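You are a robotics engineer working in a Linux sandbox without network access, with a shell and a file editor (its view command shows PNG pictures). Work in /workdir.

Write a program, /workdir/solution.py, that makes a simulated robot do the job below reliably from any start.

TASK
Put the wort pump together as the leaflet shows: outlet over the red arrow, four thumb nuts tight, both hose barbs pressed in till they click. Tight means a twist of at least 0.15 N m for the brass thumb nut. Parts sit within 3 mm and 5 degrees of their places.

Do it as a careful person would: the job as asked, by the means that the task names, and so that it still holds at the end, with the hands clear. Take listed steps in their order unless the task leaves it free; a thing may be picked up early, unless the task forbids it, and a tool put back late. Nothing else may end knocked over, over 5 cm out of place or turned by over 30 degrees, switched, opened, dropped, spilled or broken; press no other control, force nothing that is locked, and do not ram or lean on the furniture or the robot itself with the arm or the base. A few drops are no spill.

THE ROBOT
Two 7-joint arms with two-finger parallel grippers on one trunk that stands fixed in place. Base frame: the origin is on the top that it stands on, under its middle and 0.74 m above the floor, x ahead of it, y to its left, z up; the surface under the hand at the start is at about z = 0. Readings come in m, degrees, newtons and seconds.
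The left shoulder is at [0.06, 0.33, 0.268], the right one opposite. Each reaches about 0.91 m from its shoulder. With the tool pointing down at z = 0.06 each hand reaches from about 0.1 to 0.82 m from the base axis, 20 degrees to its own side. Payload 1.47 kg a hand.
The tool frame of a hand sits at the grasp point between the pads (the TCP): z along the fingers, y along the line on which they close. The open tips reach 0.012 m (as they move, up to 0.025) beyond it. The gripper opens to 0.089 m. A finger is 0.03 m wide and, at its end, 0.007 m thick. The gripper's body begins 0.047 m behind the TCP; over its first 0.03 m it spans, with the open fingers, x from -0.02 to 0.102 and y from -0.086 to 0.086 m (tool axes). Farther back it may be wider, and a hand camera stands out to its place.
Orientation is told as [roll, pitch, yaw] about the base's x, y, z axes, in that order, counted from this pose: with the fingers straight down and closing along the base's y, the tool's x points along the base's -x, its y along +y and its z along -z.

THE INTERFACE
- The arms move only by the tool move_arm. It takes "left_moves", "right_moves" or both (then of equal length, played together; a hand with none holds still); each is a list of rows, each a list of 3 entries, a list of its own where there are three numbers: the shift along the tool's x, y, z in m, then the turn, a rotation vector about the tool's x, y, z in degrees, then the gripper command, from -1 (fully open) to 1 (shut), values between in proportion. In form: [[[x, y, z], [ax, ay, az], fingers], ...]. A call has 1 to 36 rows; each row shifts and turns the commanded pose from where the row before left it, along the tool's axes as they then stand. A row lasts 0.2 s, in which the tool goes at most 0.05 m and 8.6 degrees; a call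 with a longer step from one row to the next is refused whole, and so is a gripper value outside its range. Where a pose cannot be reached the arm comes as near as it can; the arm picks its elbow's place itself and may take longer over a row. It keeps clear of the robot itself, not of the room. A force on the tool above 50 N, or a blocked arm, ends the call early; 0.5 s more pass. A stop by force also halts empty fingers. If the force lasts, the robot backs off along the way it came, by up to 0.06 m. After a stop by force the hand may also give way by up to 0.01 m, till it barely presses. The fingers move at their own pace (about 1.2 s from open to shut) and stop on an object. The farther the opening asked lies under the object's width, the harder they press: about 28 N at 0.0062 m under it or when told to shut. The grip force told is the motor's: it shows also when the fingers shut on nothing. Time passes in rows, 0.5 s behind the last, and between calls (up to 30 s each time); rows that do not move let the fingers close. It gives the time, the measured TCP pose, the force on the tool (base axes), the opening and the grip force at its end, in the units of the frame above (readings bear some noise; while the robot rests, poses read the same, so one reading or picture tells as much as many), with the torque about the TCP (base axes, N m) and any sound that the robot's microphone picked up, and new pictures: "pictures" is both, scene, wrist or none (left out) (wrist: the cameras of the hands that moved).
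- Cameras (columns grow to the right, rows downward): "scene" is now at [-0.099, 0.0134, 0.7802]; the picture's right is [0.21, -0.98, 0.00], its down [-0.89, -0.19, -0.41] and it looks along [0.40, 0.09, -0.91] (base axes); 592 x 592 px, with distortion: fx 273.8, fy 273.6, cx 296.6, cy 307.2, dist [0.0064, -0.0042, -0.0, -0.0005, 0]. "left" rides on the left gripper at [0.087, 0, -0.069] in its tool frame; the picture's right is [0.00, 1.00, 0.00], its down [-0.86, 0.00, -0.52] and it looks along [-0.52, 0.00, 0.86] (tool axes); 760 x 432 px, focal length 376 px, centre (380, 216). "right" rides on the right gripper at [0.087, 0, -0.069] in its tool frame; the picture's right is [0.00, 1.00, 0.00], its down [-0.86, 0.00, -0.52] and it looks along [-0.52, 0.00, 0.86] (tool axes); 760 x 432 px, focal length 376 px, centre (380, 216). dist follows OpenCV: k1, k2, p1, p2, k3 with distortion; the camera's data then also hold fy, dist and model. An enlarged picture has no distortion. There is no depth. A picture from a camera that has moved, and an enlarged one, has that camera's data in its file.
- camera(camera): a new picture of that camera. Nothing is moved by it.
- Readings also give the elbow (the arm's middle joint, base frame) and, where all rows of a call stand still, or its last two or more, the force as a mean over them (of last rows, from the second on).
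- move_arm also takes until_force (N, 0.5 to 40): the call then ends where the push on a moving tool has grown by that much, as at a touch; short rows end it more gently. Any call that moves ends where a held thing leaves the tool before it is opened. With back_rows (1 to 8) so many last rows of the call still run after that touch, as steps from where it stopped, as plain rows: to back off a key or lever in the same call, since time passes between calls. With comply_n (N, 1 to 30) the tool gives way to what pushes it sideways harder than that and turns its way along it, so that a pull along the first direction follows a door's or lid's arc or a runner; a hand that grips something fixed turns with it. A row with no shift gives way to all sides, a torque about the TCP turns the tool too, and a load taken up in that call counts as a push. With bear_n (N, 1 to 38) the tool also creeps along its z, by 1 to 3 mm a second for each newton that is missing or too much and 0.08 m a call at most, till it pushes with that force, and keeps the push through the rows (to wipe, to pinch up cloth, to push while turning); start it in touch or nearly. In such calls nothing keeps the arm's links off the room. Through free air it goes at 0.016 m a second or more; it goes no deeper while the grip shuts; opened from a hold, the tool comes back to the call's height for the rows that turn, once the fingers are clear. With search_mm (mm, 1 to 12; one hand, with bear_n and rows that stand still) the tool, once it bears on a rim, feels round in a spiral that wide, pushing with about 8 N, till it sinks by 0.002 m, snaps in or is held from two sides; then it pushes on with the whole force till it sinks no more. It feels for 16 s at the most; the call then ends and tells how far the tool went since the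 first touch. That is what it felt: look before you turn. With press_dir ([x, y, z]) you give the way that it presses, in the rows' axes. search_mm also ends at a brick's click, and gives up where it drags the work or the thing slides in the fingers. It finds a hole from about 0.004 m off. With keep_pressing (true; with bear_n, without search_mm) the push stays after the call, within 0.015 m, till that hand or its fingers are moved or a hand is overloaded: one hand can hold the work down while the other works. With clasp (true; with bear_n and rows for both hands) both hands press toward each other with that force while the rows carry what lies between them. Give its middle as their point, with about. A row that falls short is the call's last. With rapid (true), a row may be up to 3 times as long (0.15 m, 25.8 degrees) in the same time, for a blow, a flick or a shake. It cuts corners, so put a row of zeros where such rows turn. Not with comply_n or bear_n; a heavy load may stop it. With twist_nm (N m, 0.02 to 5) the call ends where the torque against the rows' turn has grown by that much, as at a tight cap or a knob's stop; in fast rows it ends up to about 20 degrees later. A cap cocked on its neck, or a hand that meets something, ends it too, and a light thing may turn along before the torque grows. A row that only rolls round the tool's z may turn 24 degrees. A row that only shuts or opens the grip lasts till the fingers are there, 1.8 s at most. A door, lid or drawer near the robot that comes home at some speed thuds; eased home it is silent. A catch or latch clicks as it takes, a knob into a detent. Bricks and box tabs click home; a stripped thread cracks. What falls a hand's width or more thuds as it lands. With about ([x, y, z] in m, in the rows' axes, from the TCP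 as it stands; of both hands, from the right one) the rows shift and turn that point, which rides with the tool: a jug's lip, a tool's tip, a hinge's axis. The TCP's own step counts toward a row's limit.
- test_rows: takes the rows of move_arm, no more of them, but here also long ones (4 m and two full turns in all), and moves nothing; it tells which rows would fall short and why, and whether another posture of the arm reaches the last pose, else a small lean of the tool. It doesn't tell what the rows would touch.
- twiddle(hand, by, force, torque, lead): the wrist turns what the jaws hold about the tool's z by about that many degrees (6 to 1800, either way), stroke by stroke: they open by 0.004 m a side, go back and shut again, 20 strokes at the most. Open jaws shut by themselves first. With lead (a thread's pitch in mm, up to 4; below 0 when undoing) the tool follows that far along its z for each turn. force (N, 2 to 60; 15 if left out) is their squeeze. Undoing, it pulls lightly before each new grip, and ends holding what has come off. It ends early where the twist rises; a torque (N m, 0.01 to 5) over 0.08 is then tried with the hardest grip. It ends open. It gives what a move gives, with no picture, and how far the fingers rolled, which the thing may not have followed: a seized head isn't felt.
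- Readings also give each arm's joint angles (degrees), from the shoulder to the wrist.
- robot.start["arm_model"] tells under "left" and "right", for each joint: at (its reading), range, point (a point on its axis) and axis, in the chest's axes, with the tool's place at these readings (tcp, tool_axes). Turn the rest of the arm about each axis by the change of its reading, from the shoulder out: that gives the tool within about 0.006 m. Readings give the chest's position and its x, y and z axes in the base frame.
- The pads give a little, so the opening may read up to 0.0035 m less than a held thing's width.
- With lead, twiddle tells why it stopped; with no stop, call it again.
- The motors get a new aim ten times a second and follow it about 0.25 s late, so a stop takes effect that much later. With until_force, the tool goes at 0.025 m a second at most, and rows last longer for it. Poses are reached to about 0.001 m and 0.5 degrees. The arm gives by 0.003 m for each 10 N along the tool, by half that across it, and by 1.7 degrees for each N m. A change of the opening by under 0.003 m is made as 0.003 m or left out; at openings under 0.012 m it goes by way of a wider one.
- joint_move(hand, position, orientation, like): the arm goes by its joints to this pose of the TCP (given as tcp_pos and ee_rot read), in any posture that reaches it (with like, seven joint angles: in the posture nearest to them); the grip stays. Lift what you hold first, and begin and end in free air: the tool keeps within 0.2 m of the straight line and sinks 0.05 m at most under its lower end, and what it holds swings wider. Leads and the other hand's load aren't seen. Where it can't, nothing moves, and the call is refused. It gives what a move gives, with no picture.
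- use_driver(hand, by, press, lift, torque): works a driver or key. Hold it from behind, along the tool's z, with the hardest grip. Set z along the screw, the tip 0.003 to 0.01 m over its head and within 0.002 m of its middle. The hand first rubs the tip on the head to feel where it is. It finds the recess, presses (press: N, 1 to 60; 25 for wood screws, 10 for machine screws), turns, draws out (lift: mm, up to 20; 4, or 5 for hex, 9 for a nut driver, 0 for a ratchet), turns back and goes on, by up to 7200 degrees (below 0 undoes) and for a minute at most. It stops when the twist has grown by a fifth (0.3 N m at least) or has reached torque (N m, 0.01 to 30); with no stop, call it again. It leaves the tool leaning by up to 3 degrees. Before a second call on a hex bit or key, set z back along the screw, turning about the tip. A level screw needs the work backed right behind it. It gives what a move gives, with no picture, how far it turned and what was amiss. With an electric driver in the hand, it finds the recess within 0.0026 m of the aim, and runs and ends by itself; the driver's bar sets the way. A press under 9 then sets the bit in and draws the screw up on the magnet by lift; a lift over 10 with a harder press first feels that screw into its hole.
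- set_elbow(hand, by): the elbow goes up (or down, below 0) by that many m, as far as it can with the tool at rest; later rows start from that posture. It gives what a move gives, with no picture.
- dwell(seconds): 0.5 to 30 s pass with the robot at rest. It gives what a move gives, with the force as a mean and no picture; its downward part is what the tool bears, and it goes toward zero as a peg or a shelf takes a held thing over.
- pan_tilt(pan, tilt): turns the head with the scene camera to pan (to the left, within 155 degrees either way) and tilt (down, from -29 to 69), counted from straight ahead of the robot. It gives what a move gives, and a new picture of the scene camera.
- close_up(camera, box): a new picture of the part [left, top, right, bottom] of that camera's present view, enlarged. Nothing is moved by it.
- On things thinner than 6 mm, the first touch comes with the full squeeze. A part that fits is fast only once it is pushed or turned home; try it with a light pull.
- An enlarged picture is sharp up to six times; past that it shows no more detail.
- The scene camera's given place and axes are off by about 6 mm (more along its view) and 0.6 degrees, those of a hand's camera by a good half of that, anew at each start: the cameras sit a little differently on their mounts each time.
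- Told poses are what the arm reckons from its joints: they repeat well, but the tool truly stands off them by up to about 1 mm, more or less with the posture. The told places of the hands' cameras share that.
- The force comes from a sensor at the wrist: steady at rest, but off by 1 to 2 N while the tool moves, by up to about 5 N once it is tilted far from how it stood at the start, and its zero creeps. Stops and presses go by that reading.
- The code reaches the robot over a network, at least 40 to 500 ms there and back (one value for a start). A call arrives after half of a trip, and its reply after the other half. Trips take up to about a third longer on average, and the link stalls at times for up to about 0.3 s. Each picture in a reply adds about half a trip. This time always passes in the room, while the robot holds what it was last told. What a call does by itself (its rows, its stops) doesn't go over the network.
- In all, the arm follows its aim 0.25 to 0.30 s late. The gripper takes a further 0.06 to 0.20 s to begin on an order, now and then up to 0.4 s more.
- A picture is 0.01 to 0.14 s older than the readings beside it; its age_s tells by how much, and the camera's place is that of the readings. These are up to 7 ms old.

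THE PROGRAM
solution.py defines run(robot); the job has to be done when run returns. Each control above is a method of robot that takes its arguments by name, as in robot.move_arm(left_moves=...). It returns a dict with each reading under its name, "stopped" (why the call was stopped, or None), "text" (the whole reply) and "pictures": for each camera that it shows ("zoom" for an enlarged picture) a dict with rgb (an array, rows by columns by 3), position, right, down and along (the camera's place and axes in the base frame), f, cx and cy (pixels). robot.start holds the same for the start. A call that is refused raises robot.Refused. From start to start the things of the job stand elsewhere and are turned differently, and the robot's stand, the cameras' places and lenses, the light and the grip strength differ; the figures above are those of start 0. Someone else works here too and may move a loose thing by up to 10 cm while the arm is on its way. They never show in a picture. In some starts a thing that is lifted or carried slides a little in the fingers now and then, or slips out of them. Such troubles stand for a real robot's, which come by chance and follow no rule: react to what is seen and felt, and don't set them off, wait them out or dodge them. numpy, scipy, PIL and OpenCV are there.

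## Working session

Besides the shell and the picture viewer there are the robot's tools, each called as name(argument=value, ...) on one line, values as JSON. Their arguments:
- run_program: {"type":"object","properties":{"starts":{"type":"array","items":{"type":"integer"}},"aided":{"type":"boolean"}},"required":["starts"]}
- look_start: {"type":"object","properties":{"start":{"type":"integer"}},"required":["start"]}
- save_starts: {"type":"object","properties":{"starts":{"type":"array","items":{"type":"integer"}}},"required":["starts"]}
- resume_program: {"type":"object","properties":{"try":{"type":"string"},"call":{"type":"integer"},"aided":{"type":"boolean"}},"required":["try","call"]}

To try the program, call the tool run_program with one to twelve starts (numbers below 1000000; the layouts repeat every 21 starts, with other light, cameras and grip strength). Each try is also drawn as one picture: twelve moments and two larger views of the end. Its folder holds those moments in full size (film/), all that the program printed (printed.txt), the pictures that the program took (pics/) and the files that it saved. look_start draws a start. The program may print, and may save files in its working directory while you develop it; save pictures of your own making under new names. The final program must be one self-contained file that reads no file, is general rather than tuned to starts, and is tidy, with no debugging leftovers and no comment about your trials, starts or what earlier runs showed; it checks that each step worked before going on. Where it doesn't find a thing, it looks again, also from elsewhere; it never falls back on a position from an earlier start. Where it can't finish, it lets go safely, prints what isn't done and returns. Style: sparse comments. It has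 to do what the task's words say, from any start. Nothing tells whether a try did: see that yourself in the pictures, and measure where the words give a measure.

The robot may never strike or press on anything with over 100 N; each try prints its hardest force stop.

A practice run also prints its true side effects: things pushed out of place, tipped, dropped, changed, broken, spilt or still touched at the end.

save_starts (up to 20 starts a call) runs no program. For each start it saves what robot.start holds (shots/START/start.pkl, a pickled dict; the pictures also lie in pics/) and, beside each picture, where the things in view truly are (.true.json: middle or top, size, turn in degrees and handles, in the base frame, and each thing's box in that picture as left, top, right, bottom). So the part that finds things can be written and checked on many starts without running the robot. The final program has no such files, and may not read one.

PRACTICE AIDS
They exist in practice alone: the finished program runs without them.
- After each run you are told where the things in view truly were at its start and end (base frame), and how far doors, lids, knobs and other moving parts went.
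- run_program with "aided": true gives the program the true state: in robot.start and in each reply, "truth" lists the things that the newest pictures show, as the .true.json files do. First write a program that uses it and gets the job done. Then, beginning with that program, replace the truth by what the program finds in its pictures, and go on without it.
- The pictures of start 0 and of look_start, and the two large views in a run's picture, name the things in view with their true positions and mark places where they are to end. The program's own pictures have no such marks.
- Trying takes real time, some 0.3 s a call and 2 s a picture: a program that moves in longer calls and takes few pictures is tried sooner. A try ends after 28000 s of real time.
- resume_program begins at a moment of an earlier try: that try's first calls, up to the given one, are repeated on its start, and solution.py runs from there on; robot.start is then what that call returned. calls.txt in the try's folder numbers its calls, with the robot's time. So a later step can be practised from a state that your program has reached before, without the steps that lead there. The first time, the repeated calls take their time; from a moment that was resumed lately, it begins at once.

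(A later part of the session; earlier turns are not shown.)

```bash
cd /workdir && cat src/70_plan.py
```

```text
# ---------------------------------------------------------------- choosing a grasp

# kind: width where it is gripped, height of the finger tips on it, least and most height from which it is let go
GRIPS = {
    "housing": (0.058, 0.030, 0.0, 0.0),
    "shaft": (0.008, 0.040, 0.005, 0.006),
    "washer": (0.022, 0.0003, 0.0, 0.038),
    "impeller": (0.040, 0.0095, 0.0, 0.03),
    "seal": (0.0087, 0.0022, 0.0, 0.0065),
    "sleeve": (0.014, 0.004, 0.0, 0.018),
    "cover": (0.024, 0.011, 0.0, 0.0),
    "nut": (0.0224, 0.005, 0.0, 0.001),
    "red barb": (0.022, 0.0135, 0.0, 0.005),
    "blue barb": (0.022, 0.0135, 0.0, 0.005),
}
PAD = 0.015
SEAL_WALL, SHAFT_TIP, STUD_TIP = 0.0246, 0.117, 0.131
PICK_BACK, SEAT_RISE = 0.05, 0.075
PICK_PLAY, SEAT_PLAY = 0.010, 0.005
NUT_OPEN, NUT_TIPS = 0.031, 0.127
BARB_ENDS = [(0.013, 0.036), (0.013, 0.006)]
NIP_OPEN, NIP_TIPS = 0.02, 0.1128

# lean of the tool, place of the pads' lowest corner beside the part's axis, cost
USUAL_LEANS = [(lean, max(PAD - 0.0004 * abs(lean), 0.004) * np.cos(np.radians(lean)), 0.012 * abs(lean))
               for lean in (0, 12, -12, 25, -25, 40, 47, 55, 70)]
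AWKWARD_LEANS = [(lean, beside, 0.3 + 0.005 * abs(lean) + 10 * abs(beside - PAD))
                 for lean, beside in product(range(-32, 57, 8), (0.004, 0.01, 0.016, 0.021, 0.026))
                 if beside * np.tan(np.radians(abs(lean))) < 0.0076]
NUDGING_LEANS = [(0, PAD), *product((0, 20, -20, 40, -36, 55, 64), (0.002, -0.002, -0.007))]
NUDGE, NUDGE_RISE = 0.045, 0.015


@dataclass
class Hold:
    """How a part sits in the jaws: its frame in the tool's."""
    T: np.ndarray
    width: float
    cost: float = 0.0
    failures: int = 0

    @property
    def lean(self):
        return float(np.degrees(np.arccos(np.clip(-self.T[2, 2], -1, 1))))


@dataclass
class Way:
    """A way for a hand to come down on a part, or with one."""
    hand: Hand
    hold: Hold
    tool: np.ndarray
    postures: np.ndarray
    merit: float
    drop: float = 0.0


def tool_over(yaw, lean, width, beside, height):
    """A tool frame whose pads have their lowest corner at this height and this far beside the z axis."""
    R, side = tool_axes(yaw, lean), 1 if lean >= 0 else -1
    return frame(R, yawed(yaw) @ (side * beside, 0, height) - R @ (-side * PAD, 0, tip_reach(width)))


def upright_holds(part, leans=USUAL_LEANS):
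    """Holds from the part's top, with the finger tips as low as its thin rim needs and the ground allows."""
    width, tips = GRIPS[part.kind][:2]
    thin = part.kind in ("washer", "impeller")
    on_pedestal = part.kind == "washer" and abs(part.T[2, 3] - LOOKS["washer"][3]) < 0.002
    ground = -0.005 if on_pedestal else 0.0003 if part.kind == "washer" else 0.0018
    yaws = {"housing": (0, 15, -15, 180, 165, 195), "cover": (0, 22, 45, 68)}.get(part.kind, (0,))
    for lean, beside, cost in leans + [(0, PAD + side, 0.35) for side in (0.009, -0.009) if width < 0.03]:
        beside = min(beside, 0.006) if thin and lean else beside
        corner = tips - thin * beside * np.tan(np.radians(abs(lean)))
        cost += 150 * max(ground - corner, 0) * (part.kind == "washer")
        for yaw in yaws:
            tool = tool_over(yaw, lean, width, beside, max(corner, ground))
            if part.kind != "seal":
                yield Hold(inverse(tool), width, cost)
            elif cost == 0:
                yield from (Hold(inverse(shifted(tool, (0, side, 0))), width) for side in (SEAL_WALL, -SEAL_WALL))


def lying_holds(part):
    """Holds across a part that lies on its side, and from end to end."""
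    width, tips = GRIPS[part.kind][:2]
    radius, length = LOOKS[part.kind][4], part.shape.height
    rest = frame(ON_SIDE, radius * UP)
    for yaw, lean, cost in [(0, a, 0.008 * abs(a - 55)) for a in (55, 45, 65, 30, 15, 0, -12)] + [
            (180, a, 0.46 + 0.02 * abs(a)) for a in (0, -12, 15, 30, 50)]:
        slope = np.radians(abs(lean) + 0.01)
        gentle = min(2 * PAD * np.cos(slope), (radius - 0.002) / np.tan(slope))
        toward_foot = gentle if (yaw == 0) == (lean >= 0) else (radius - 0.002) * np.tan(slope)
        for slide in (0, 0.004, -0.01):
            tool = shifted(tool_over(yaw, lean, width, 0, 0.002), (tips + slide + toward_foot, 0, 0))
            yield Hold(inverse(tool) @ rest, width, cost + 30 * abs(slide))
    for yaw in (90, -90):
        for lean, beside in [(a, PAD - 0.00028 * abs(a)) for a in (0, -12, 15, 30, 50)] + [(0, 0.004), (0, 0.026)]:
            tool = shifted(tool_over(yaw, lean, length, beside, 0.002), (length / 2, 0, 0))
            yield Hold(inverse(tool) @ rest, length, 0.8 + 0.2 * (beside != PAD))


def slanting_holds(part):
    """Holds across a round part, from whatever side of it is up."""
    width, tips = GRIPS[part.kind][:2]
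    grip = UP * (part.shape.height / 2 if part.kind == "shaft" else tips + 0.005)
    for lean in [a for a in range(-165, 181, 15) if abs(abs(a) - part.tilt) < 62]:
        R = tool_axes(0, lean)
        for beside in (0, 0.009, -0.009):
            tool = frame(R, grip - R @ (beside, 0, tip_reach(width) - 0.005))
            yield Hold(inverse(tool), width, 0.6 + 0.004 * abs(abs(lean) - part.tilt) + 10 * abs(beside))


def inverted_holds(part):
    """Holds on a nut that stands on its head. Those that lean far can lay it on its side."""
    width, rest = GRIPS[part.kind][0], frame(UPSIDE_DOWN, part.shape.height * UP)
    for lean, beside in ((62, -0.0005), (55, 0.0005), (-25, 0.004), (-33, 0.002), (0, PAD), (0, 0.004), (0, 0.026),
                         (12, 0.022), (-12, 0.022), (25, 0.012)):
        yield Hold(inverse(tool_over(0, lean, width, beside, 0.0015)) @ rest, width)


def sideways_holds(part):
    """Holds on a round part that does not stand, by any stretch of it and from any side."""
    width, tips = GRIPS[part.kind][:2]
    stretches = [(width, tips + 0.005)] + BARB_ENDS * ("barb" in part.kind)
    leans = [lean for lean in range(-174, 180, 12) if abs(abs(lean) - part.tilt) < 64]
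    sides = [(width, height, yawed(roll) @ tool_axes(0, lean), abs(roll))
             for (width, height), roll, lean in product(stretches, range(-24, 25, 8), leans)]
    sides += [(part.shape.height, part.shape.height / 2, yawed(roll) @ ON_SIDE.T @ tool_axes(yaw, 0), 20)
              for roll, yaw in product(range(-60, 61, 10), (90, -90))]
    for (width, height, R, cost), beside in product(sides, (0, 0.006, -0.006, 0.0115, -0.0115)):
        tool, balls = frame(R, height * UP - R @ (beside, 0, tip_reach(width) - 0.004)), hand_balls(width + 0.001)
        if gap_to_solids(placed_balls([tool], balls), balls[:, 3], part.shape.solids)[0] > -0.0005:
            yield Hold(inverse(tool), width, 0.005 * cost + 10 * abs(beside))


def lies_flat(part):
    return abs(part.tilt - 90) < 8 and bool(LOOKS[part.kind][4])


def holds_on(part):
    if part.tilt < 20 or part.kind in ("housing", "cover", "seal", "washer"):
        return list(upright_holds(part))
    if lies_flat(part):
        return list(lying_holds(part))
    if part.kind == "nut" and part.tilt > 165:
        return list(inverted_holds(part))
    return list(slanting_holds(part)) + list(upright_holds(part)) * (part.tilt < 90)


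def awkward_holds(part):
    """Holds that only serve to get a part out of a tight place."""
    if part.tilt < 20:
        return upright_holds(part, AWKWARD_LEANS)
    return sideways_holds(part) if LOOKS[part.kind][4] and part.tilt < 150 else []


def spins(kind, T):
    """Frames in which a part looks and rests just as in this one, for jaws that close about level."""
    shape = SHAPES[kind]
    slanted = abs(T[2, 2]) < 0.85 and not shape.symmetry
    frames = [T @ frame(yawed(a)) for a in range(0, 360, 180 if slanted else shape.symmetry or 15)]
    flip = frame(turn((1, 0, 0), 180), UP * shape.height)
    return frames + [F @ flip for F in frames if slanted and kind in REVERSIBLE]


class Planner(World):
    def lift_for(self, part, hold):
        """How far a part has to rise to come free."""
        if part.bottom > 0.05:
            return max(STUD_TIP + 0.004 - part.bottom, 0.018)
        if part.tilt < 20 and part.kind == "shaft":
            return 0.03
        return 0.006 if part.tilt < 20 and hold.lean > 30 else 0.018

    def ways_to_take(self, hand, part, hold):
        """Ways to take the part with this hold, the best first."""
        tools, lift = np.array([T @ inverse(hold.T) for T in spins(part.kind, part.T)]), self.lift_for(part, hold)
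        balls = hand_balls(hold.width + PICK_PLAY, hold.width)
        merits, postures = self.reach(hand, tools, balls, lift, PICK_BACK, part)
        way_out = part.middle + lift * UP - PICK_BACK * np.array([0, 0.4, 0.7, 1])[:, None] * tools[:, None, :3, 2]
        room = gap_to_solids(way_out.reshape(-1, 1, 3), np.array([part.shape.radius]), self.around(part)).reshape(-1, 4)
        merits -= 0.6 * (room.min(1) < np.minimum(room[:, 0], 0) - 0.001) + 9 * (tools[:, 2, 2] > -0.2)
        return [Way(hand, hold, tools[k], postures[k], merits[k] - hold.cost)
                for k in np.argsort(-merits) if merits[k] > -5]

    def takes(self, part, family=holds_on):
        """Each hand's best few ways to take a part, whatever is to become of it."""
        best, holds = [], list(family(part))
        for hand in self.hands:
            ways = [way for hold in holds for way in self.ways_to_take(hand, part, hold)[:1]]
            best += sorted(ways, key=lambda way: -way.merit)[:3 if part.tilt < 100 else None]
        if family is holds_on and (not best or self.variety > 0.15):
            best += self.takes(part, awkward_holds)
        return best

    def ways_to_put(self, hand, kind, hold, place, least, most):
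        """Ways to bring a part with this hold as near above a place as the fingers can go, within these heights."""
        balls = hand_balls(hold.width + SEAT_PLAY, hold.width)
        tools = np.array([shifted(T @ inverse(hold.T), least * UP) for T in spins(kind, place)])
        drops, solids = np.full(len(tools), least), self.solids() + [TABLE]
        while True:
            lacking = 0.0008 - gap_to_solids(placed_balls(tools, balls), balls[:, 3], solids)
            rise = np.minimum(np.maximum(lacking, 0.0005) * (lacking > 0), most - drops)
            if rise.max() < 1e-6:
                break
            tools[:, 2, 3] += rise
            drops += rise
        merits, postures = self.reach(hand, tools, balls, SEAT_RISE - drops.min())
        merits -= 25 * (drops - drops.min())
        return [Way(hand, hold, tools[k], postures[k], merits[k], drops[k])
                for k in np.argsort(-merits) if np.isfinite(merits[k])]

    def ways_to_seat(self, hand, kind, hold, seat):
        width, _, least, most = GRIPS[kind]
        if hold.width != width or hold.lean > 95:
            return []
        most = min(most, SHAFT_TIP - 0.0015 - seat[2, 3]) if kind == "washer" else most
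        return self.ways_to_put(hand, kind, hold, self.motor.T @ seat, least, most)

    def direct_plan(self, part, seat, known):
        """The best way to take a part so that the same hand can seat it; known keeps the ways to seat it."""
        best = None
        for hold in sorted(holds_on(part), key=lambda hold: hold.cost):
            for hand in self.hands if best is None or best.merit < 1.7 - hold.cost else []:
                key = hand.name, hold.T.round(4).tobytes()
                ways = self.ways_to_take(hand, part, hold) if known.get(key, True) else []
                if ways and key not in known:
                    with self.without(part):
                        known[key] = self.ways_to_seat(hand, part.kind, hold, seat)
                if ways and known[key]:
                    ways[0].merit += known[key][0].merit - 0.15 * (not hand.calibrated)
                    best = ways[0] if best is None or ways[0].merit > best.merit else best
        return best

    def free_spots(self, part):
        """Places on the bench with room for the part, well apart, the handiest for both arms first."""
        spots = self.spots[~self.unseen] * (1, 1, 0)
        room = gap_to_solids(spots[:, None] + 0.01 * UP, np.zeros(1), self.solids())
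        reaches = np.array([np.linalg.norm(spots - hand.arm.base, axis=1) for hand in self.hands])
        inner = np.abs(apply(inverse(self.bench), spots)[:, :2] + (BENCH[0] / 2, 0)) < np.array(BENCH) / 2 - 0.08
        merit = (3 * np.minimum(room, 0.08) - np.abs(reaches - 0.45).max(0)
                 - 0.5 * np.linalg.norm(spots - self.motor.T[:3, 3], axis=1) - 4 * np.maximum(0.2 - spots[:, 0], 0))
        chosen = []
        for k in np.argsort(-merit):
            if (len(chosen) < 12 and inner[k].all() and room[k] > 1.8 * part.shape.radius + 0.02
                    and all(np.linalg.norm(spots[k] - spot) > 0.07 for spot in chosen)):
                chosen.append(spots[k])
        return chosen

    def layovers(self, part, spot, as_it_lay=False):
        """Frames in which the part can be set down on a spot. One that is upside down is laid on its side first."""
        R, yaws = np.eye(3), part.shape.symmetry
        if as_it_lay:
            R, yaws = part.T[:3, :3], 360
        elif part.kind == "shaft" or "barb" in part.kind or part.tilt > 75 and part.kind in ("nut", "sleeve"):
            R, yaws = ON_SIDE, 360
        elif part.kind == "impeller" and part.tilt > 100:
            R, yaws = turn((0, 1, 0), 87), 360
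        middle = spot - UP * Part(part.kind, posed(part.kind, R, np.zeros(3))).bottom
        return [posed(part.kind, yawed(yaw) @ R, middle) for yaw in range(0, max(yaws, 1), 45)]

    def relay_plan(self, part, seat, known):
        """A way to take a part, and a place to set it down from which it can be seated."""
        takes, best = self.takes(part), None
        with self.without(part):
            for tried, spot in enumerate(self.free_spots(part) if takes else []):
                for place in self.layovers(part, spot):
                    puts = [(way.merit + put.merit, way) for way in takes
                            for put in self.ways_to_put(way.hand, part.kind, way.hold, place, 0.0, 0.007)[:1]]
                    onward = self.direct_plan(Part(part.kind, place), seat, known) if puts else None
                    if onward:
                        merit, way = max(puts, key=lambda put: put[0])
                        if best is None or merit + onward.merit > best[0]:
                            best = merit + onward.merit, way, place
                if best and tried:
                    break
        return best and best[1:]

    def clearing_plan(self, part):
        """What to move so that the hands have more room at this part, be it the part itself, and a way to take that."""
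        others = [other for other in self.parts if other.seat is None and other not in (part, self.board)]
        moved, ways = part, self.takes(part)
        for other in [] if ways else sorted(others, key=lambda other: np.linalg.norm(other.middle - part.middle))[:3]:
            with self.without(other):
                freed = not ways and self.takes(part)
            if freed:
                moved, ways = other, self.takes(other)
        return moved, max(ways, key=lambda way: way.merit, default=None)

    def nudging_plan(self, part):
        """A way to set the shut fingers down beside a part, and a push from there towards more room."""
        balls, options = hand_balls(0), []
        corners = np.vstack([solid.corners() for solid in part.solids()]) - part.middle
        for towards in range(0, 360, 10):
            push = yawed(towards) @ (NUDGE, 0, 0)
            path = part.middle + np.linspace(0, 1, 6)[:, None] * push
            room = gap_to_solids(path[:, None], np.zeros(1), self.around(part) + self.room + CAMERA_MAST)
            if room.min() < min(room[0], part.shape.radius) - 0.002 or not on_bench(self.bench, path[-1] + 2 * push):
                continue
            start = part.middle * (1, 1, 0) + unit(push) * ((corners @ unit(push)).min() - 0.018)
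            tools = np.array([shifted(tool_over(towards + side, lean, 0, beside, part.bottom + 0.003), start)
                              for side in (90, -90) for lean, beside in NUDGING_LEANS])
            for hand in self.hands:
                merits, postures = self.reach(hand, tools, balls, NUDGE_RISE, PICK_BACK, part)
                with self.without(part):
                    for share in (0.5, 1) if np.isfinite(merits).any() else ():
                        merits += self.reach(hand, frame(p=share * push) @ tools, balls, NUDGE_RISE, PICK_BACK)[0] / 2
                options += [(Way(hand, None, tools[k], postures[k], merits[k] + 20 * min(room[-1], 0.05)), push)
                            for k in np.flatnonzero(np.isfinite(merits))]
        return max(options, key=lambda option: option[0].merit, default=(None, None))

    def ways_from_above(self, hand, point, balls):
        """Ways to bring the upright tool down to a point."""
        tools = [frame(tool_axes(yaw), point) for yaw in range(0, 360, 15)]
        merits, postures = self.reach(hand, tools, balls, SEAT_RISE)
        return [Way(hand, None, tools[k], postures[k], merits[k] - 0.3 * (not hand.calibrated))
                for k in np.flatnonzero(np.isfinite(merits))]

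    def screwing_plan(self, nut):
        """The way to a nut from which the hand can roll farthest, with the postures of that roll, 12 degrees apart."""
        balls = hand_balls(NUT_OPEN, GRIPS["nut"][0])
        balls[:3, 3] += 0.008
        point = apply(self.motor.T, (*nut.seat[:2, 3], NUT_TIPS + tip_reach(GRIPS["nut"][0])))
        options, solids = [], self.solids() + [TABLE]
        for hand in self.hands:
            ways = self.ways_from_above(hand, point, balls)
            sweep, free = [np.array([way.postures[1] for way in ways])], []
            for roll in range(12, 265, 12) if ways else ():
                q, reached = hand.arm.solve(np.array([way.tool for way in ways]) @ frame(yawed(roll)), sweep[-1])
                links, fingers, slack = self.leeway(hand, q, balls, solids)
                sweep.append(q)
                free.append(reached & (links > 0.015) & (fingers > 0) & (slack > 10))
            for k, way in enumerate(ways):
                steps = np.cumprod(np.array(free)[:, k]).sum() // 2 * 2
                way.postures = np.vstack([way.postures[0], np.array(sweep)[:steps + 1, k]])
                options += [(way.merit + 0.06 * steps, way, 12 * steps)] * int(steps >= 4)
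        if not options:
            raise Setback("no room to turn the nut")
        return max(options, key=lambda option: option[0])[1:]

    def nipping_plan(self, lean):
        """The way to the shaft's tip on which the jaws close along its lean."""
        point = apply(self.motor.T, (0, 0, NIP_TIPS + tip_reach(GRIPS["shaft"][0])))
        ways = [way for hand in self.hands for way in self.ways_from_above(hand, point, hand_balls(NIP_OPEN, 0.008))]
        if not ways:
            raise Setback("no way to the shaft's tip")
        return max(ways, key=lambda way: way.merit + abs(way.tool[:3, 1] @ unit(lean)))

    def pressing_plan(self, barb):
        point = apply(barb.T, (0, 0, barb.shape.height + 0.005 + tip_reach(0)))
        ways = [way for hand in self.hands for way in self.ways_from_above(hand, point, hand_balls(0))]
        if not ways:
            raise Setback(f"no way to press on the {barb.kind}")
        return max(ways, key=lambda way: way.merit)
```

```bash
cd /workdir && cat src/50_rig.py
```

```text
# ---------------------------------------------------------------- the robot

SWIVELS = (0, -35, 35)
CARRY_STEP, CARRY_TURN = 0.025, 7.0


class Setback(Exception):
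    """A step did not work; it may be tried again."""


class NoWay(Setback):
    """No route was found, and the arm has not moved."""


def grip_for(opening):
    return float(np.interp(opening, (0, 0.0079, 0.022, 0.0446, 0.067, FULL_OPEN), (1, 0.8, 0.5, 0, -0.5, -1)))


class Hand:
    def __init__(self, name, start):
        self.name = name
        self.arm = Arm(start["arm_model"][name], np.array(start["chest position"]))
        self.focal = start["pictures"][name]["f"]
        self.picture_size = np.array(start["pictures"][name]["rgb"].shape[1::-1])
        self.aim = None
        self.opening = FULL_OPEN
        self.mount = np.eye(4)
        self.calibrated = False
        self.load = None
        self.hold = None


class Rig:
    """Motion and cameras, with the obstacles that are known so far."""

    def __init__(self, robot):
        self.robot, self.state = robot, robot.start
        self.hands = [Hand(name, robot.start) for name in HANDS]
        for hand in self.hands:
            hand.aim = self.pose(hand)
        self.room, self.parts, self.clutter = [], [], 0.15
        self.fallen, self.astray = set(), {}
        self.head_mount = np.eye(4)
        self.dead_ends, self.clicks = [], 0
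        self.variety, self.daring, self.random = 0.0, 0.0, np.random.default_rng(0)

    def call(self, control, **arguments):
        reply = getattr(self.robot, control)(**arguments)
        if "left_tcp_pos" in reply:
            self.state = reply
            self.clicks += "snap" in reply["text"] or "click" in reply["text"]
        return reply

    def read(self, hand, what):
        return np.array(self.state[f"{hand.name}_{what}"], float)

    def pose(self, hand):
        R = Rotation.from_euler("xyz", self.read(hand, "ee_rot"), degrees=True).as_matrix()
        return frame(R @ FINGERS_DOWN, self.read(hand, "tcp_pos"))

    def joints(self, hand):
        return self.read(hand, "joint angles")

    def width(self, hand):
        return float(self.read(hand, "width"))

    def other(self, hand):
        return self.hands[hand is self.hands[0]]

    def solids(self, exact=None):
        """All obstacles, with a margin beside the loose parts except the one named exact. Daring cuts the room's."""
        solids = [solid.at(np.eye(4), -self.daring) for solid in self.room] + CAMERA_MAST
        for part in self.parts:
            margin = 0.002 * (part.seat is None and part is not exact)
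            solids += [solid.at(shifted(part.T, -margin * UP), margin) for solid in part.shape.solids]
        return solids

    @contextmanager
    def without(self, part):
        parts, self.parts = self.parts, [other for other in self.parts if other is not part]
        try:
            yield
        finally:
            self.parts = parts

    def count(self, kind):
        return sum(part.kind == kind for part in self.parts)

    def miss(self, part):
        """Note that a part is not where it was, and has to be looked for near there."""
        self.parts = [other for other in self.parts if other is not part]
        if self.count(part.kind) < COUNTS[part.kind]:
            self.fallen.add(part.kind)
            self.astray[part.kind] = part.middle, self.count(part.kind) + 1

    def balls(self, hand):
        """The hand as it is now; the last ball stands for what it holds."""
        balls = hand_balls(max(self.width(hand), hand.opening))
        if hand.load:
            shape = hand.load.shape
            middle = apply(hand.hold.T, shape.middle)
            balls = np.vstack([balls, [*middle, np.hypot(1.6 * shape.radius, shape.height / 2)]])
        return balls

    def body(self, hand, q=None):
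        return arm_balls(hand.arm, self.joints(hand)[None] if q is None else q, self.balls(hand))

    # ---- moves

    def play(self, hand, rows, goal, **options):
        """Run rows that lead to the goal frame."""
        reply = self.call("move_arm", **{hand.name + "_moves": rows}, **options)
        now = self.pose(hand)
        lost = np.linalg.norm(now[:3, 3] - goal[:3, 3]) > 0.0025 or angle_between(now, goal) > 1.2
        hand.aim = now if reply["stopped"] or lost or "bear_n" in options else goal
        return reply

    def line(self, hand, goal=None, opening=None, step=0.035, **options):
        """Move the tool straight to the goal frame."""
        goal = hand.aim if goal is None else goal
        hand.opening = hand.opening if opening is None else min(opening, FULL_OPEN)
        shift = goal[:3, 3] - hand.aim[:3, 3]
        spin = Rotation.from_matrix(goal[:3, :3] @ hand.aim[:3, :3].T).as_rotvec()
        count = int(np.clip(np.ceil(max(np.linalg.norm(shift) / step, np.degrees(np.linalg.norm(spin)) / 7)), 1, 36))
        rows, grip = [], grip_for(hand.opening)
        for i in range(count):
            R = Rotation.from_rotvec(spin * i / count).as_matrix() @ hand.aim[:3, :3]
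            rows.append([(R.T @ shift / count).tolist(), np.degrees(R.T @ spin / count).tolist(), grip])
        return self.play(hand, rows, goal, **options)

    def glide(self, hand, goal, step, touch=0.0):
        """A move in which nothing should be touched, unless within that much of the goal."""
        stopped = self.line(hand, goal, step=step, until_force=7)["stopped"]
        self.check_load(hand)
        if np.linalg.norm(self.pose(hand)[:3, 3] - goal[:3, 3]) > (touch if stopped else 0.004):
            self.dead_ends.append(goal)
            raise Setback(f"the {hand.name} hand did not get where it should")

    def rise(self, hand):
        self.line(hand, shifted(hand.aim, 0.04 * UP), step=0.01)
        self.line(hand, shifted(hand.aim, 0.03 * UP))

    def holds(self, hand, width):
        return width - 0.0048 < self.width(hand) < width + 0.0018 and self.read(hand, "finger_force") > 8

    def check_load(self, hand):
        """Make sure that the hand still holds its part."""
        if hand.load and not self.holds(hand, hand.hold.width):
            self.call("dwell", seconds=0.5)
            if not self.holds(hand, hand.hold.width):
                part, hand.load.T = hand.load, self.pose(hand) @ hand.hold.T
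                hand.load = hand.hold = None
                self.miss(part)
                raise Setback(f"the {part.kind} has left the {hand.name} hand")

    def gaps(self, hand):
        """A function that gives for each posture the gaps around the arm, and its height above the clutter."""
        balls, solids, other = self.balls(hand), self.solids() + [TABLE], self.body(self.other(hand))

        def measure(q):
            centres, radii = self.body(hand, q)
            return np.c_[(*arm_gaps(hand.arm, q, balls, solids, other),
                          (centres[..., 2] - radii)[:, 6:].min(1) - self.clutter)]

        return measure

    def swing(self, hand, q, splits=2):
        start = self.joints(hand)
        T = hand.arm.forward(q)[2][0]
        angles = Rotation.from_matrix(T[:3, :3] @ FINGERS_DOWN).as_euler("xyz", degrees=True)
        try:
            reply = self.call("joint_move", hand=hand.name, position=T[:3, 3].tolist(),
                              orientation=angles.tolist(), like=q.tolist())
        except self.robot.Refused as why:
            if not splits:
                self.dead_ends.append(T)
                raise Setback(f"the {hand.name} arm refused a move: {why}")
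            self.swing(hand, (start + q) / 2, splits - 1)
            return self.swing(hand, q, splits - 1)
        hand.aim = self.pose(hand) if reply["stopped"] else T
        self.check_load(hand)
        if reply["stopped"]:
            raise Setback(f"the {hand.name} arm stopped: {reply['stopped']}")

    def carry(self, hand, q):
        """Take a load gently along the way of a joint move, by rows, where the arm can keep to that way."""
        arm, start = hand.arm, self.joints(hand)
        shares = np.linspace(0, 1, 40)
        tools = arm.forward(start + shares[:, None] * (q - start))[2]
        along = np.cumsum([0] + [max(np.linalg.norm((B - A)[:3, 3]) / CARRY_STEP, angle_between(A, B) / CARRY_TURN)
                                 for A, B in zip(tools, tools[1:])])
        shares = np.interp(np.linspace(0, along[-1], int(along[-1]) + 2), along, shares)[1:]
        planned = start + shares[:, None] * (q - start)
        tools, postures, rows = arm.forward(planned)[2], [start[None]], []
        for before, tool in zip([hand.aim, *tools], tools):
            posture, reached = arm.solve(tool[None], postures[-1])
            move = inverse(before) @ tool
            if not reached[0] or angle_between(before, tool) > 8.5:
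                return
            postures.append(posture)
            rows.append([move[:3, 3].tolist(), Rotation.from_matrix(move[:3, :3]).as_rotvec(degrees=True).tolist(), 1])
        gaps = self.gaps(hand)
        if len(rows) <= 36 and (gaps(np.vstack(postures[1:])) > np.minimum(gaps(planned), 0.025) - 0.006).all():
            stopped = self.play(hand, rows, tools[-1])["stopped"]
            self.check_load(hand)
            if stopped:
                raise Setback(f"the {hand.name} arm stopped: {stopped}")

    def travel(self, hand, q, then=()):
        """Go to a posture by way of free air, with the other arm out of the way of it and of those after it."""
        postures = [*np.linspace(self.joints(hand), q, 6)[1:], *then]
        self.make_way(hand, postures, 0.09)
        route = self.route(hand, q, (0.025,))
        if route is None:
            self.make_way(hand, postures, 0.3)
        self.follow(hand, q, route)

    def route(self, hand, q, rooms):
        routes = (find_route(hand.arm, self.joints(hand), q, self.gaps(hand), room, self.random) for room in rooms)
        return next((route for route in routes if route), None)

    def follow(self, hand, q, route=None):
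        if np.abs(q - self.joints(hand)).max() < 1:
            return
        route = route or self.route(hand, q, (0.025, 0.015, 0.008))
        if route is None:
            self.dead_ends.append(hand.arm.forward(q)[2][0])
            raise NoWay(f"no free way for the {hand.name} arm")
        for stop in route:
            start = self.joints(hand)
            change = np.abs(stop - start)
            pieces = change.max() // 50 if hand.load else change[:6].max() // 70
            for posture in np.linspace(start, stop, int(pieces) + 2)[1:]:
                if hand.load:
                    self.carry(hand, posture)
                if not hand.load or np.abs(posture - self.joints(hand)).max() > 5 or self.off(hand, posture):
                    self.swing(hand, posture)

    def off(self, hand, q):
        tool = hand.arm.forward(q)[2][0]
        return np.linalg.norm((tool - hand.aim)[:3, 3]) > 0.002 or angle_between(tool, hand.aim) > 1

    def rests(self, hand):
        """Folded postures high above the bench, turned to various sides, that keep clear of the room."""
        q = np.array([(hand.arm.sense * turned, -45, 0, 115, 0, 110, 0) for turned in range(-120, 121, 15)], float)
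        q[:, 6] = np.clip(self.joints(hand)[6], -120, 120)
        centres, radii = self.body(hand, q)
        return q[gap_to_solids(centres[:, 6:], radii[6:], self.room + CAMERA_MAST) > 0.035]

    def park(self, hand):
        rests = self.rests(hand)
        self.follow(hand, rests[np.argmin(np.abs(rests[:, 0]))])

    def make_way(self, hand, postures, room):
        """Turn the idle arm away, if it leaves less than this room around these postures of the working one."""
        idle = self.other(hand)
        centres, radii = self.body(hand, np.array(postures))
        options = np.vstack([self.joints(idle), self.rests(idle)])
        bodies, other_radii = self.body(idle, options)
        gaps = np.array([gap_between(centres, radii, b[None, 5:], other_radii[5:]).min() for b in bodies])
        if gaps[0] > min(room, gaps.max() - 0.005):
            return
        present = gap_between(bodies, other_radii, *self.body(hand))
        merit = np.minimum(gaps, room + 0.03) - 1e-4 * np.abs(options[:, 0]) - (present < 0.02)
        self.follow(idle, options[1 + np.argmax(merit[1:])])

    def leeway(self, hand, q, balls, solids):
        """For each posture the room around the links, that around the hand, and the degrees left to the joints."""
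        centres, radii = self.body(self.other(hand))
        column = centres[:, :5], radii[:5] + (0, 0, 0, 0.005, 0.025)
        slack = np.c_[q - hand.arm.low, hand.arm.high - q, q[:, 3] - 18].min(1)
        return (*(gaps.min(1) for gaps in arm_gaps(hand.arm, q, balls, solids, column)), slack)

    def reach(self, hand, tools, balls, rise=0.0, back=0.0, exact=None):
        """For each tool frame, the merit of the best way to it, and the postures at that way's start and end.

        The way comes along the tool for the length back, and then straight down by rise."""
        tools, arm = np.asarray(tools), hand.arm
        merits, ways = np.full(len(tools), -np.inf), np.zeros((len(tools), 2, 7))
        solids = self.solids(exact) + [TABLE]
        above = frame(p=UP * rise) @ tools
        behind = above @ frame(p=(0, 0, -back))
        free = np.linalg.norm(tools[:, :2, 3] - arm.base[:2], axis=1) < 1.0
        for stage in (tools, above, (above + behind) / 2):
            free &= gap_to_solids(placed_balls(stage, balls), balls[:, 3], solids) > 0
        index, upper = arm.postures(behind[free], SWIVELS) if free.any() else ([], None)
        if not len(index):
            return merits, ways
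        index = np.flatnonzero(free)[index]
        lower, reached = arm.solve(tools[index], upper)
        links, fingers, slack = np.min([self.leeway(hand, q, balls, solids) for q in (upper, lower)], 0)
        merit = (10 * np.minimum(links, 0.04) + 30 * np.minimum(fingers, 0.008) + 0.012 * np.minimum(slack, 20)
                 - 0.002 * np.abs(upper[:, 2]) - 0.0006 * np.abs(upper - self.joints(hand)).max(1)
                 + self.variety * self.random.uniform(-1, 1, len(upper)))
        for end in self.dead_ends:
            merit -= [0.4 * any(np.linalg.norm((T - end)[:3, 3]) < 0.035 and angle_between(T, end) < 20
                                for T in (tools[k], behind[k])) for k in index]
        for k in np.flatnonzero(reached & (links > 0.006) & (fingers > -0.0003) & (slack > 4)):
            if merit[k] > merits[index[k]]:
                merits[index[k]], ways[index[k]] = merit[k], (upper[k], lower[k])
        return merits, ways

    # ---- cameras

    def blockers(self, hand=None):
        """What may stand between the bench and a hand's camera, or the head's."""
        things = self.room + CAMERA_MAST[:-1]
        for each in self.hands:
            centres, radii = self.body(each)
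            count = 6 if each is hand else len(radii)
            things.append(Balls(centres[0, :count], radii[:count]))
        if hand:
            things += finger_solids(self.pose(hand), self.width(hand))
        return things

    def viewpoints(self, hand, target, distance, leans, points):
        """Ways to aim a hand's camera at a target, the better the more of the points show: merits, postures, tools."""
        tools = np.array([frame(R, target - R @ (CAMERA_AT + distance * CAMERA_LOOK))
                          for lean in leans for R in (tool_axes(yaw, lean) for yaw in range(0, 360, 15))])
        merits, ways = self.reach(hand, tools, self.balls(hand) + (0, 0, 0, 0.012))
        if np.isfinite(merits).sum() < 8 and distance < 0.3:
            return self.viewpoints(hand, target, distance + 0.045, leans, points)
        blockers = self.room + CAMERA_MAST[:-1] + [solid for part in self.parts for solid in part.solids()]
        blockers += [Balls(centres[0, :5], radii[:5]) for centres, radii in map(self.body, self.hands)]
        shown = np.array([np.isfinite(merit) and 1 - hidden(blockers, apply(tool, CAMERA_AT), points).mean()
                          for merit, tool in zip(merits, tools)], float)
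        good = shown > 0.5 * shown.max()
        return (merits + 2 * shown)[good], ways[good, 0], tools[good]

    def views_around(self, hand, target, span, viewpoints, count):
        """Enlarged pictures of a target from those of the viewpoints that lie far apart."""
        merits, postures, tools = viewpoints
        sights = tools[:, :3, :3] @ CAMERA_LOOK
        apart = (np.array([[angle_between(A, B) for A in tools] for B in tools]) / 2
                 + np.degrees(np.arccos(np.clip(sights @ sights.T, -1, 1))))
        chosen, views = [int(np.argmax(merits))], []
        while len(chosen) < min(count, len(tools)):
            nearest = apart[chosen].min(0)
            chosen.append(int(np.argmax(np.where(nearest > 1, nearest + 100 * merits, -np.inf))))
        for k in sorted(chosen, key=lambda k: postures[k, 6]):
            self.travel(hand, postures[k])
            views.append(self.look(hand, target, span))
        return views

    def look(self, hand, at=None, span=None):
        """A picture from a hand's camera, enlarged to show about span metres around a point if one is given."""
        if at is None:
            picture = self.call("camera", camera=hand.name)["pictures"][hand.name]
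            return View(picture, hand.mount, self.blockers(hand))
        size, across = hand.picture_size, np.array([0, 1.0, 0])
        camera = frame(np.c_[across, np.cross(CAMERA_LOOK, across), CAMERA_LOOK], CAMERA_AT)
        x, y, z = apply(inverse(self.pose(hand) @ camera @ hand.mount), at)
        z = max(z, 0.03)
        half = size / 2 / np.clip(size[1] * z / hand.focal / span, 1, 6)
        middle = np.clip(size / 2 + hand.focal * np.array([x, y]) / z, half, size - half)
        crop = [int(round(v)) for v in (*(middle - half), *(middle + half))]
        return View(self.call("close_up", camera=hand.name, box=crop)["pictures"]["zoom"], hand.mount,
                    self.blockers(hand))

    def look_from_head(self, whole, at, span):
        half = min(whole.size[0] / 2, span / 2 * whole.scale(at))
        middle = np.clip(whole.project(at), half, whole.size - half)
        crop = [int(round(v)) for v in (*(middle - half), *(middle + half))]
        return View(self.call("close_up", camera="scene", box=crop)["pictures"]["zoom"], self.head_mount,
                    self.blockers())

    def map_room(self, view, doubt):
        self.bench = find_bench(view)
        self.leaflet = find_leaflet(view, self.bench)
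        depth, half = BENCH[0], BENCH[1] / 2
        wall = box((0, -3, -1), (1, 3, 2), 0.018 + doubt)
        beside = [box((-depth, s * (half + 0.35) - 0.3, -1), (0, s * (half + 0.35) + 0.3, 0.24)) for s in (1, -1)]
        sheet = box((0, -LEAFLET_WIDTH / 2, -0.01), (0.1, LEAFLET_WIDTH / 2, LEAFLET_SLANT), 0.009 + doubt)
        self.room = [s.at(self.bench) for s in [wall] + beside] + [sheet.at(self.leaflet)]
```

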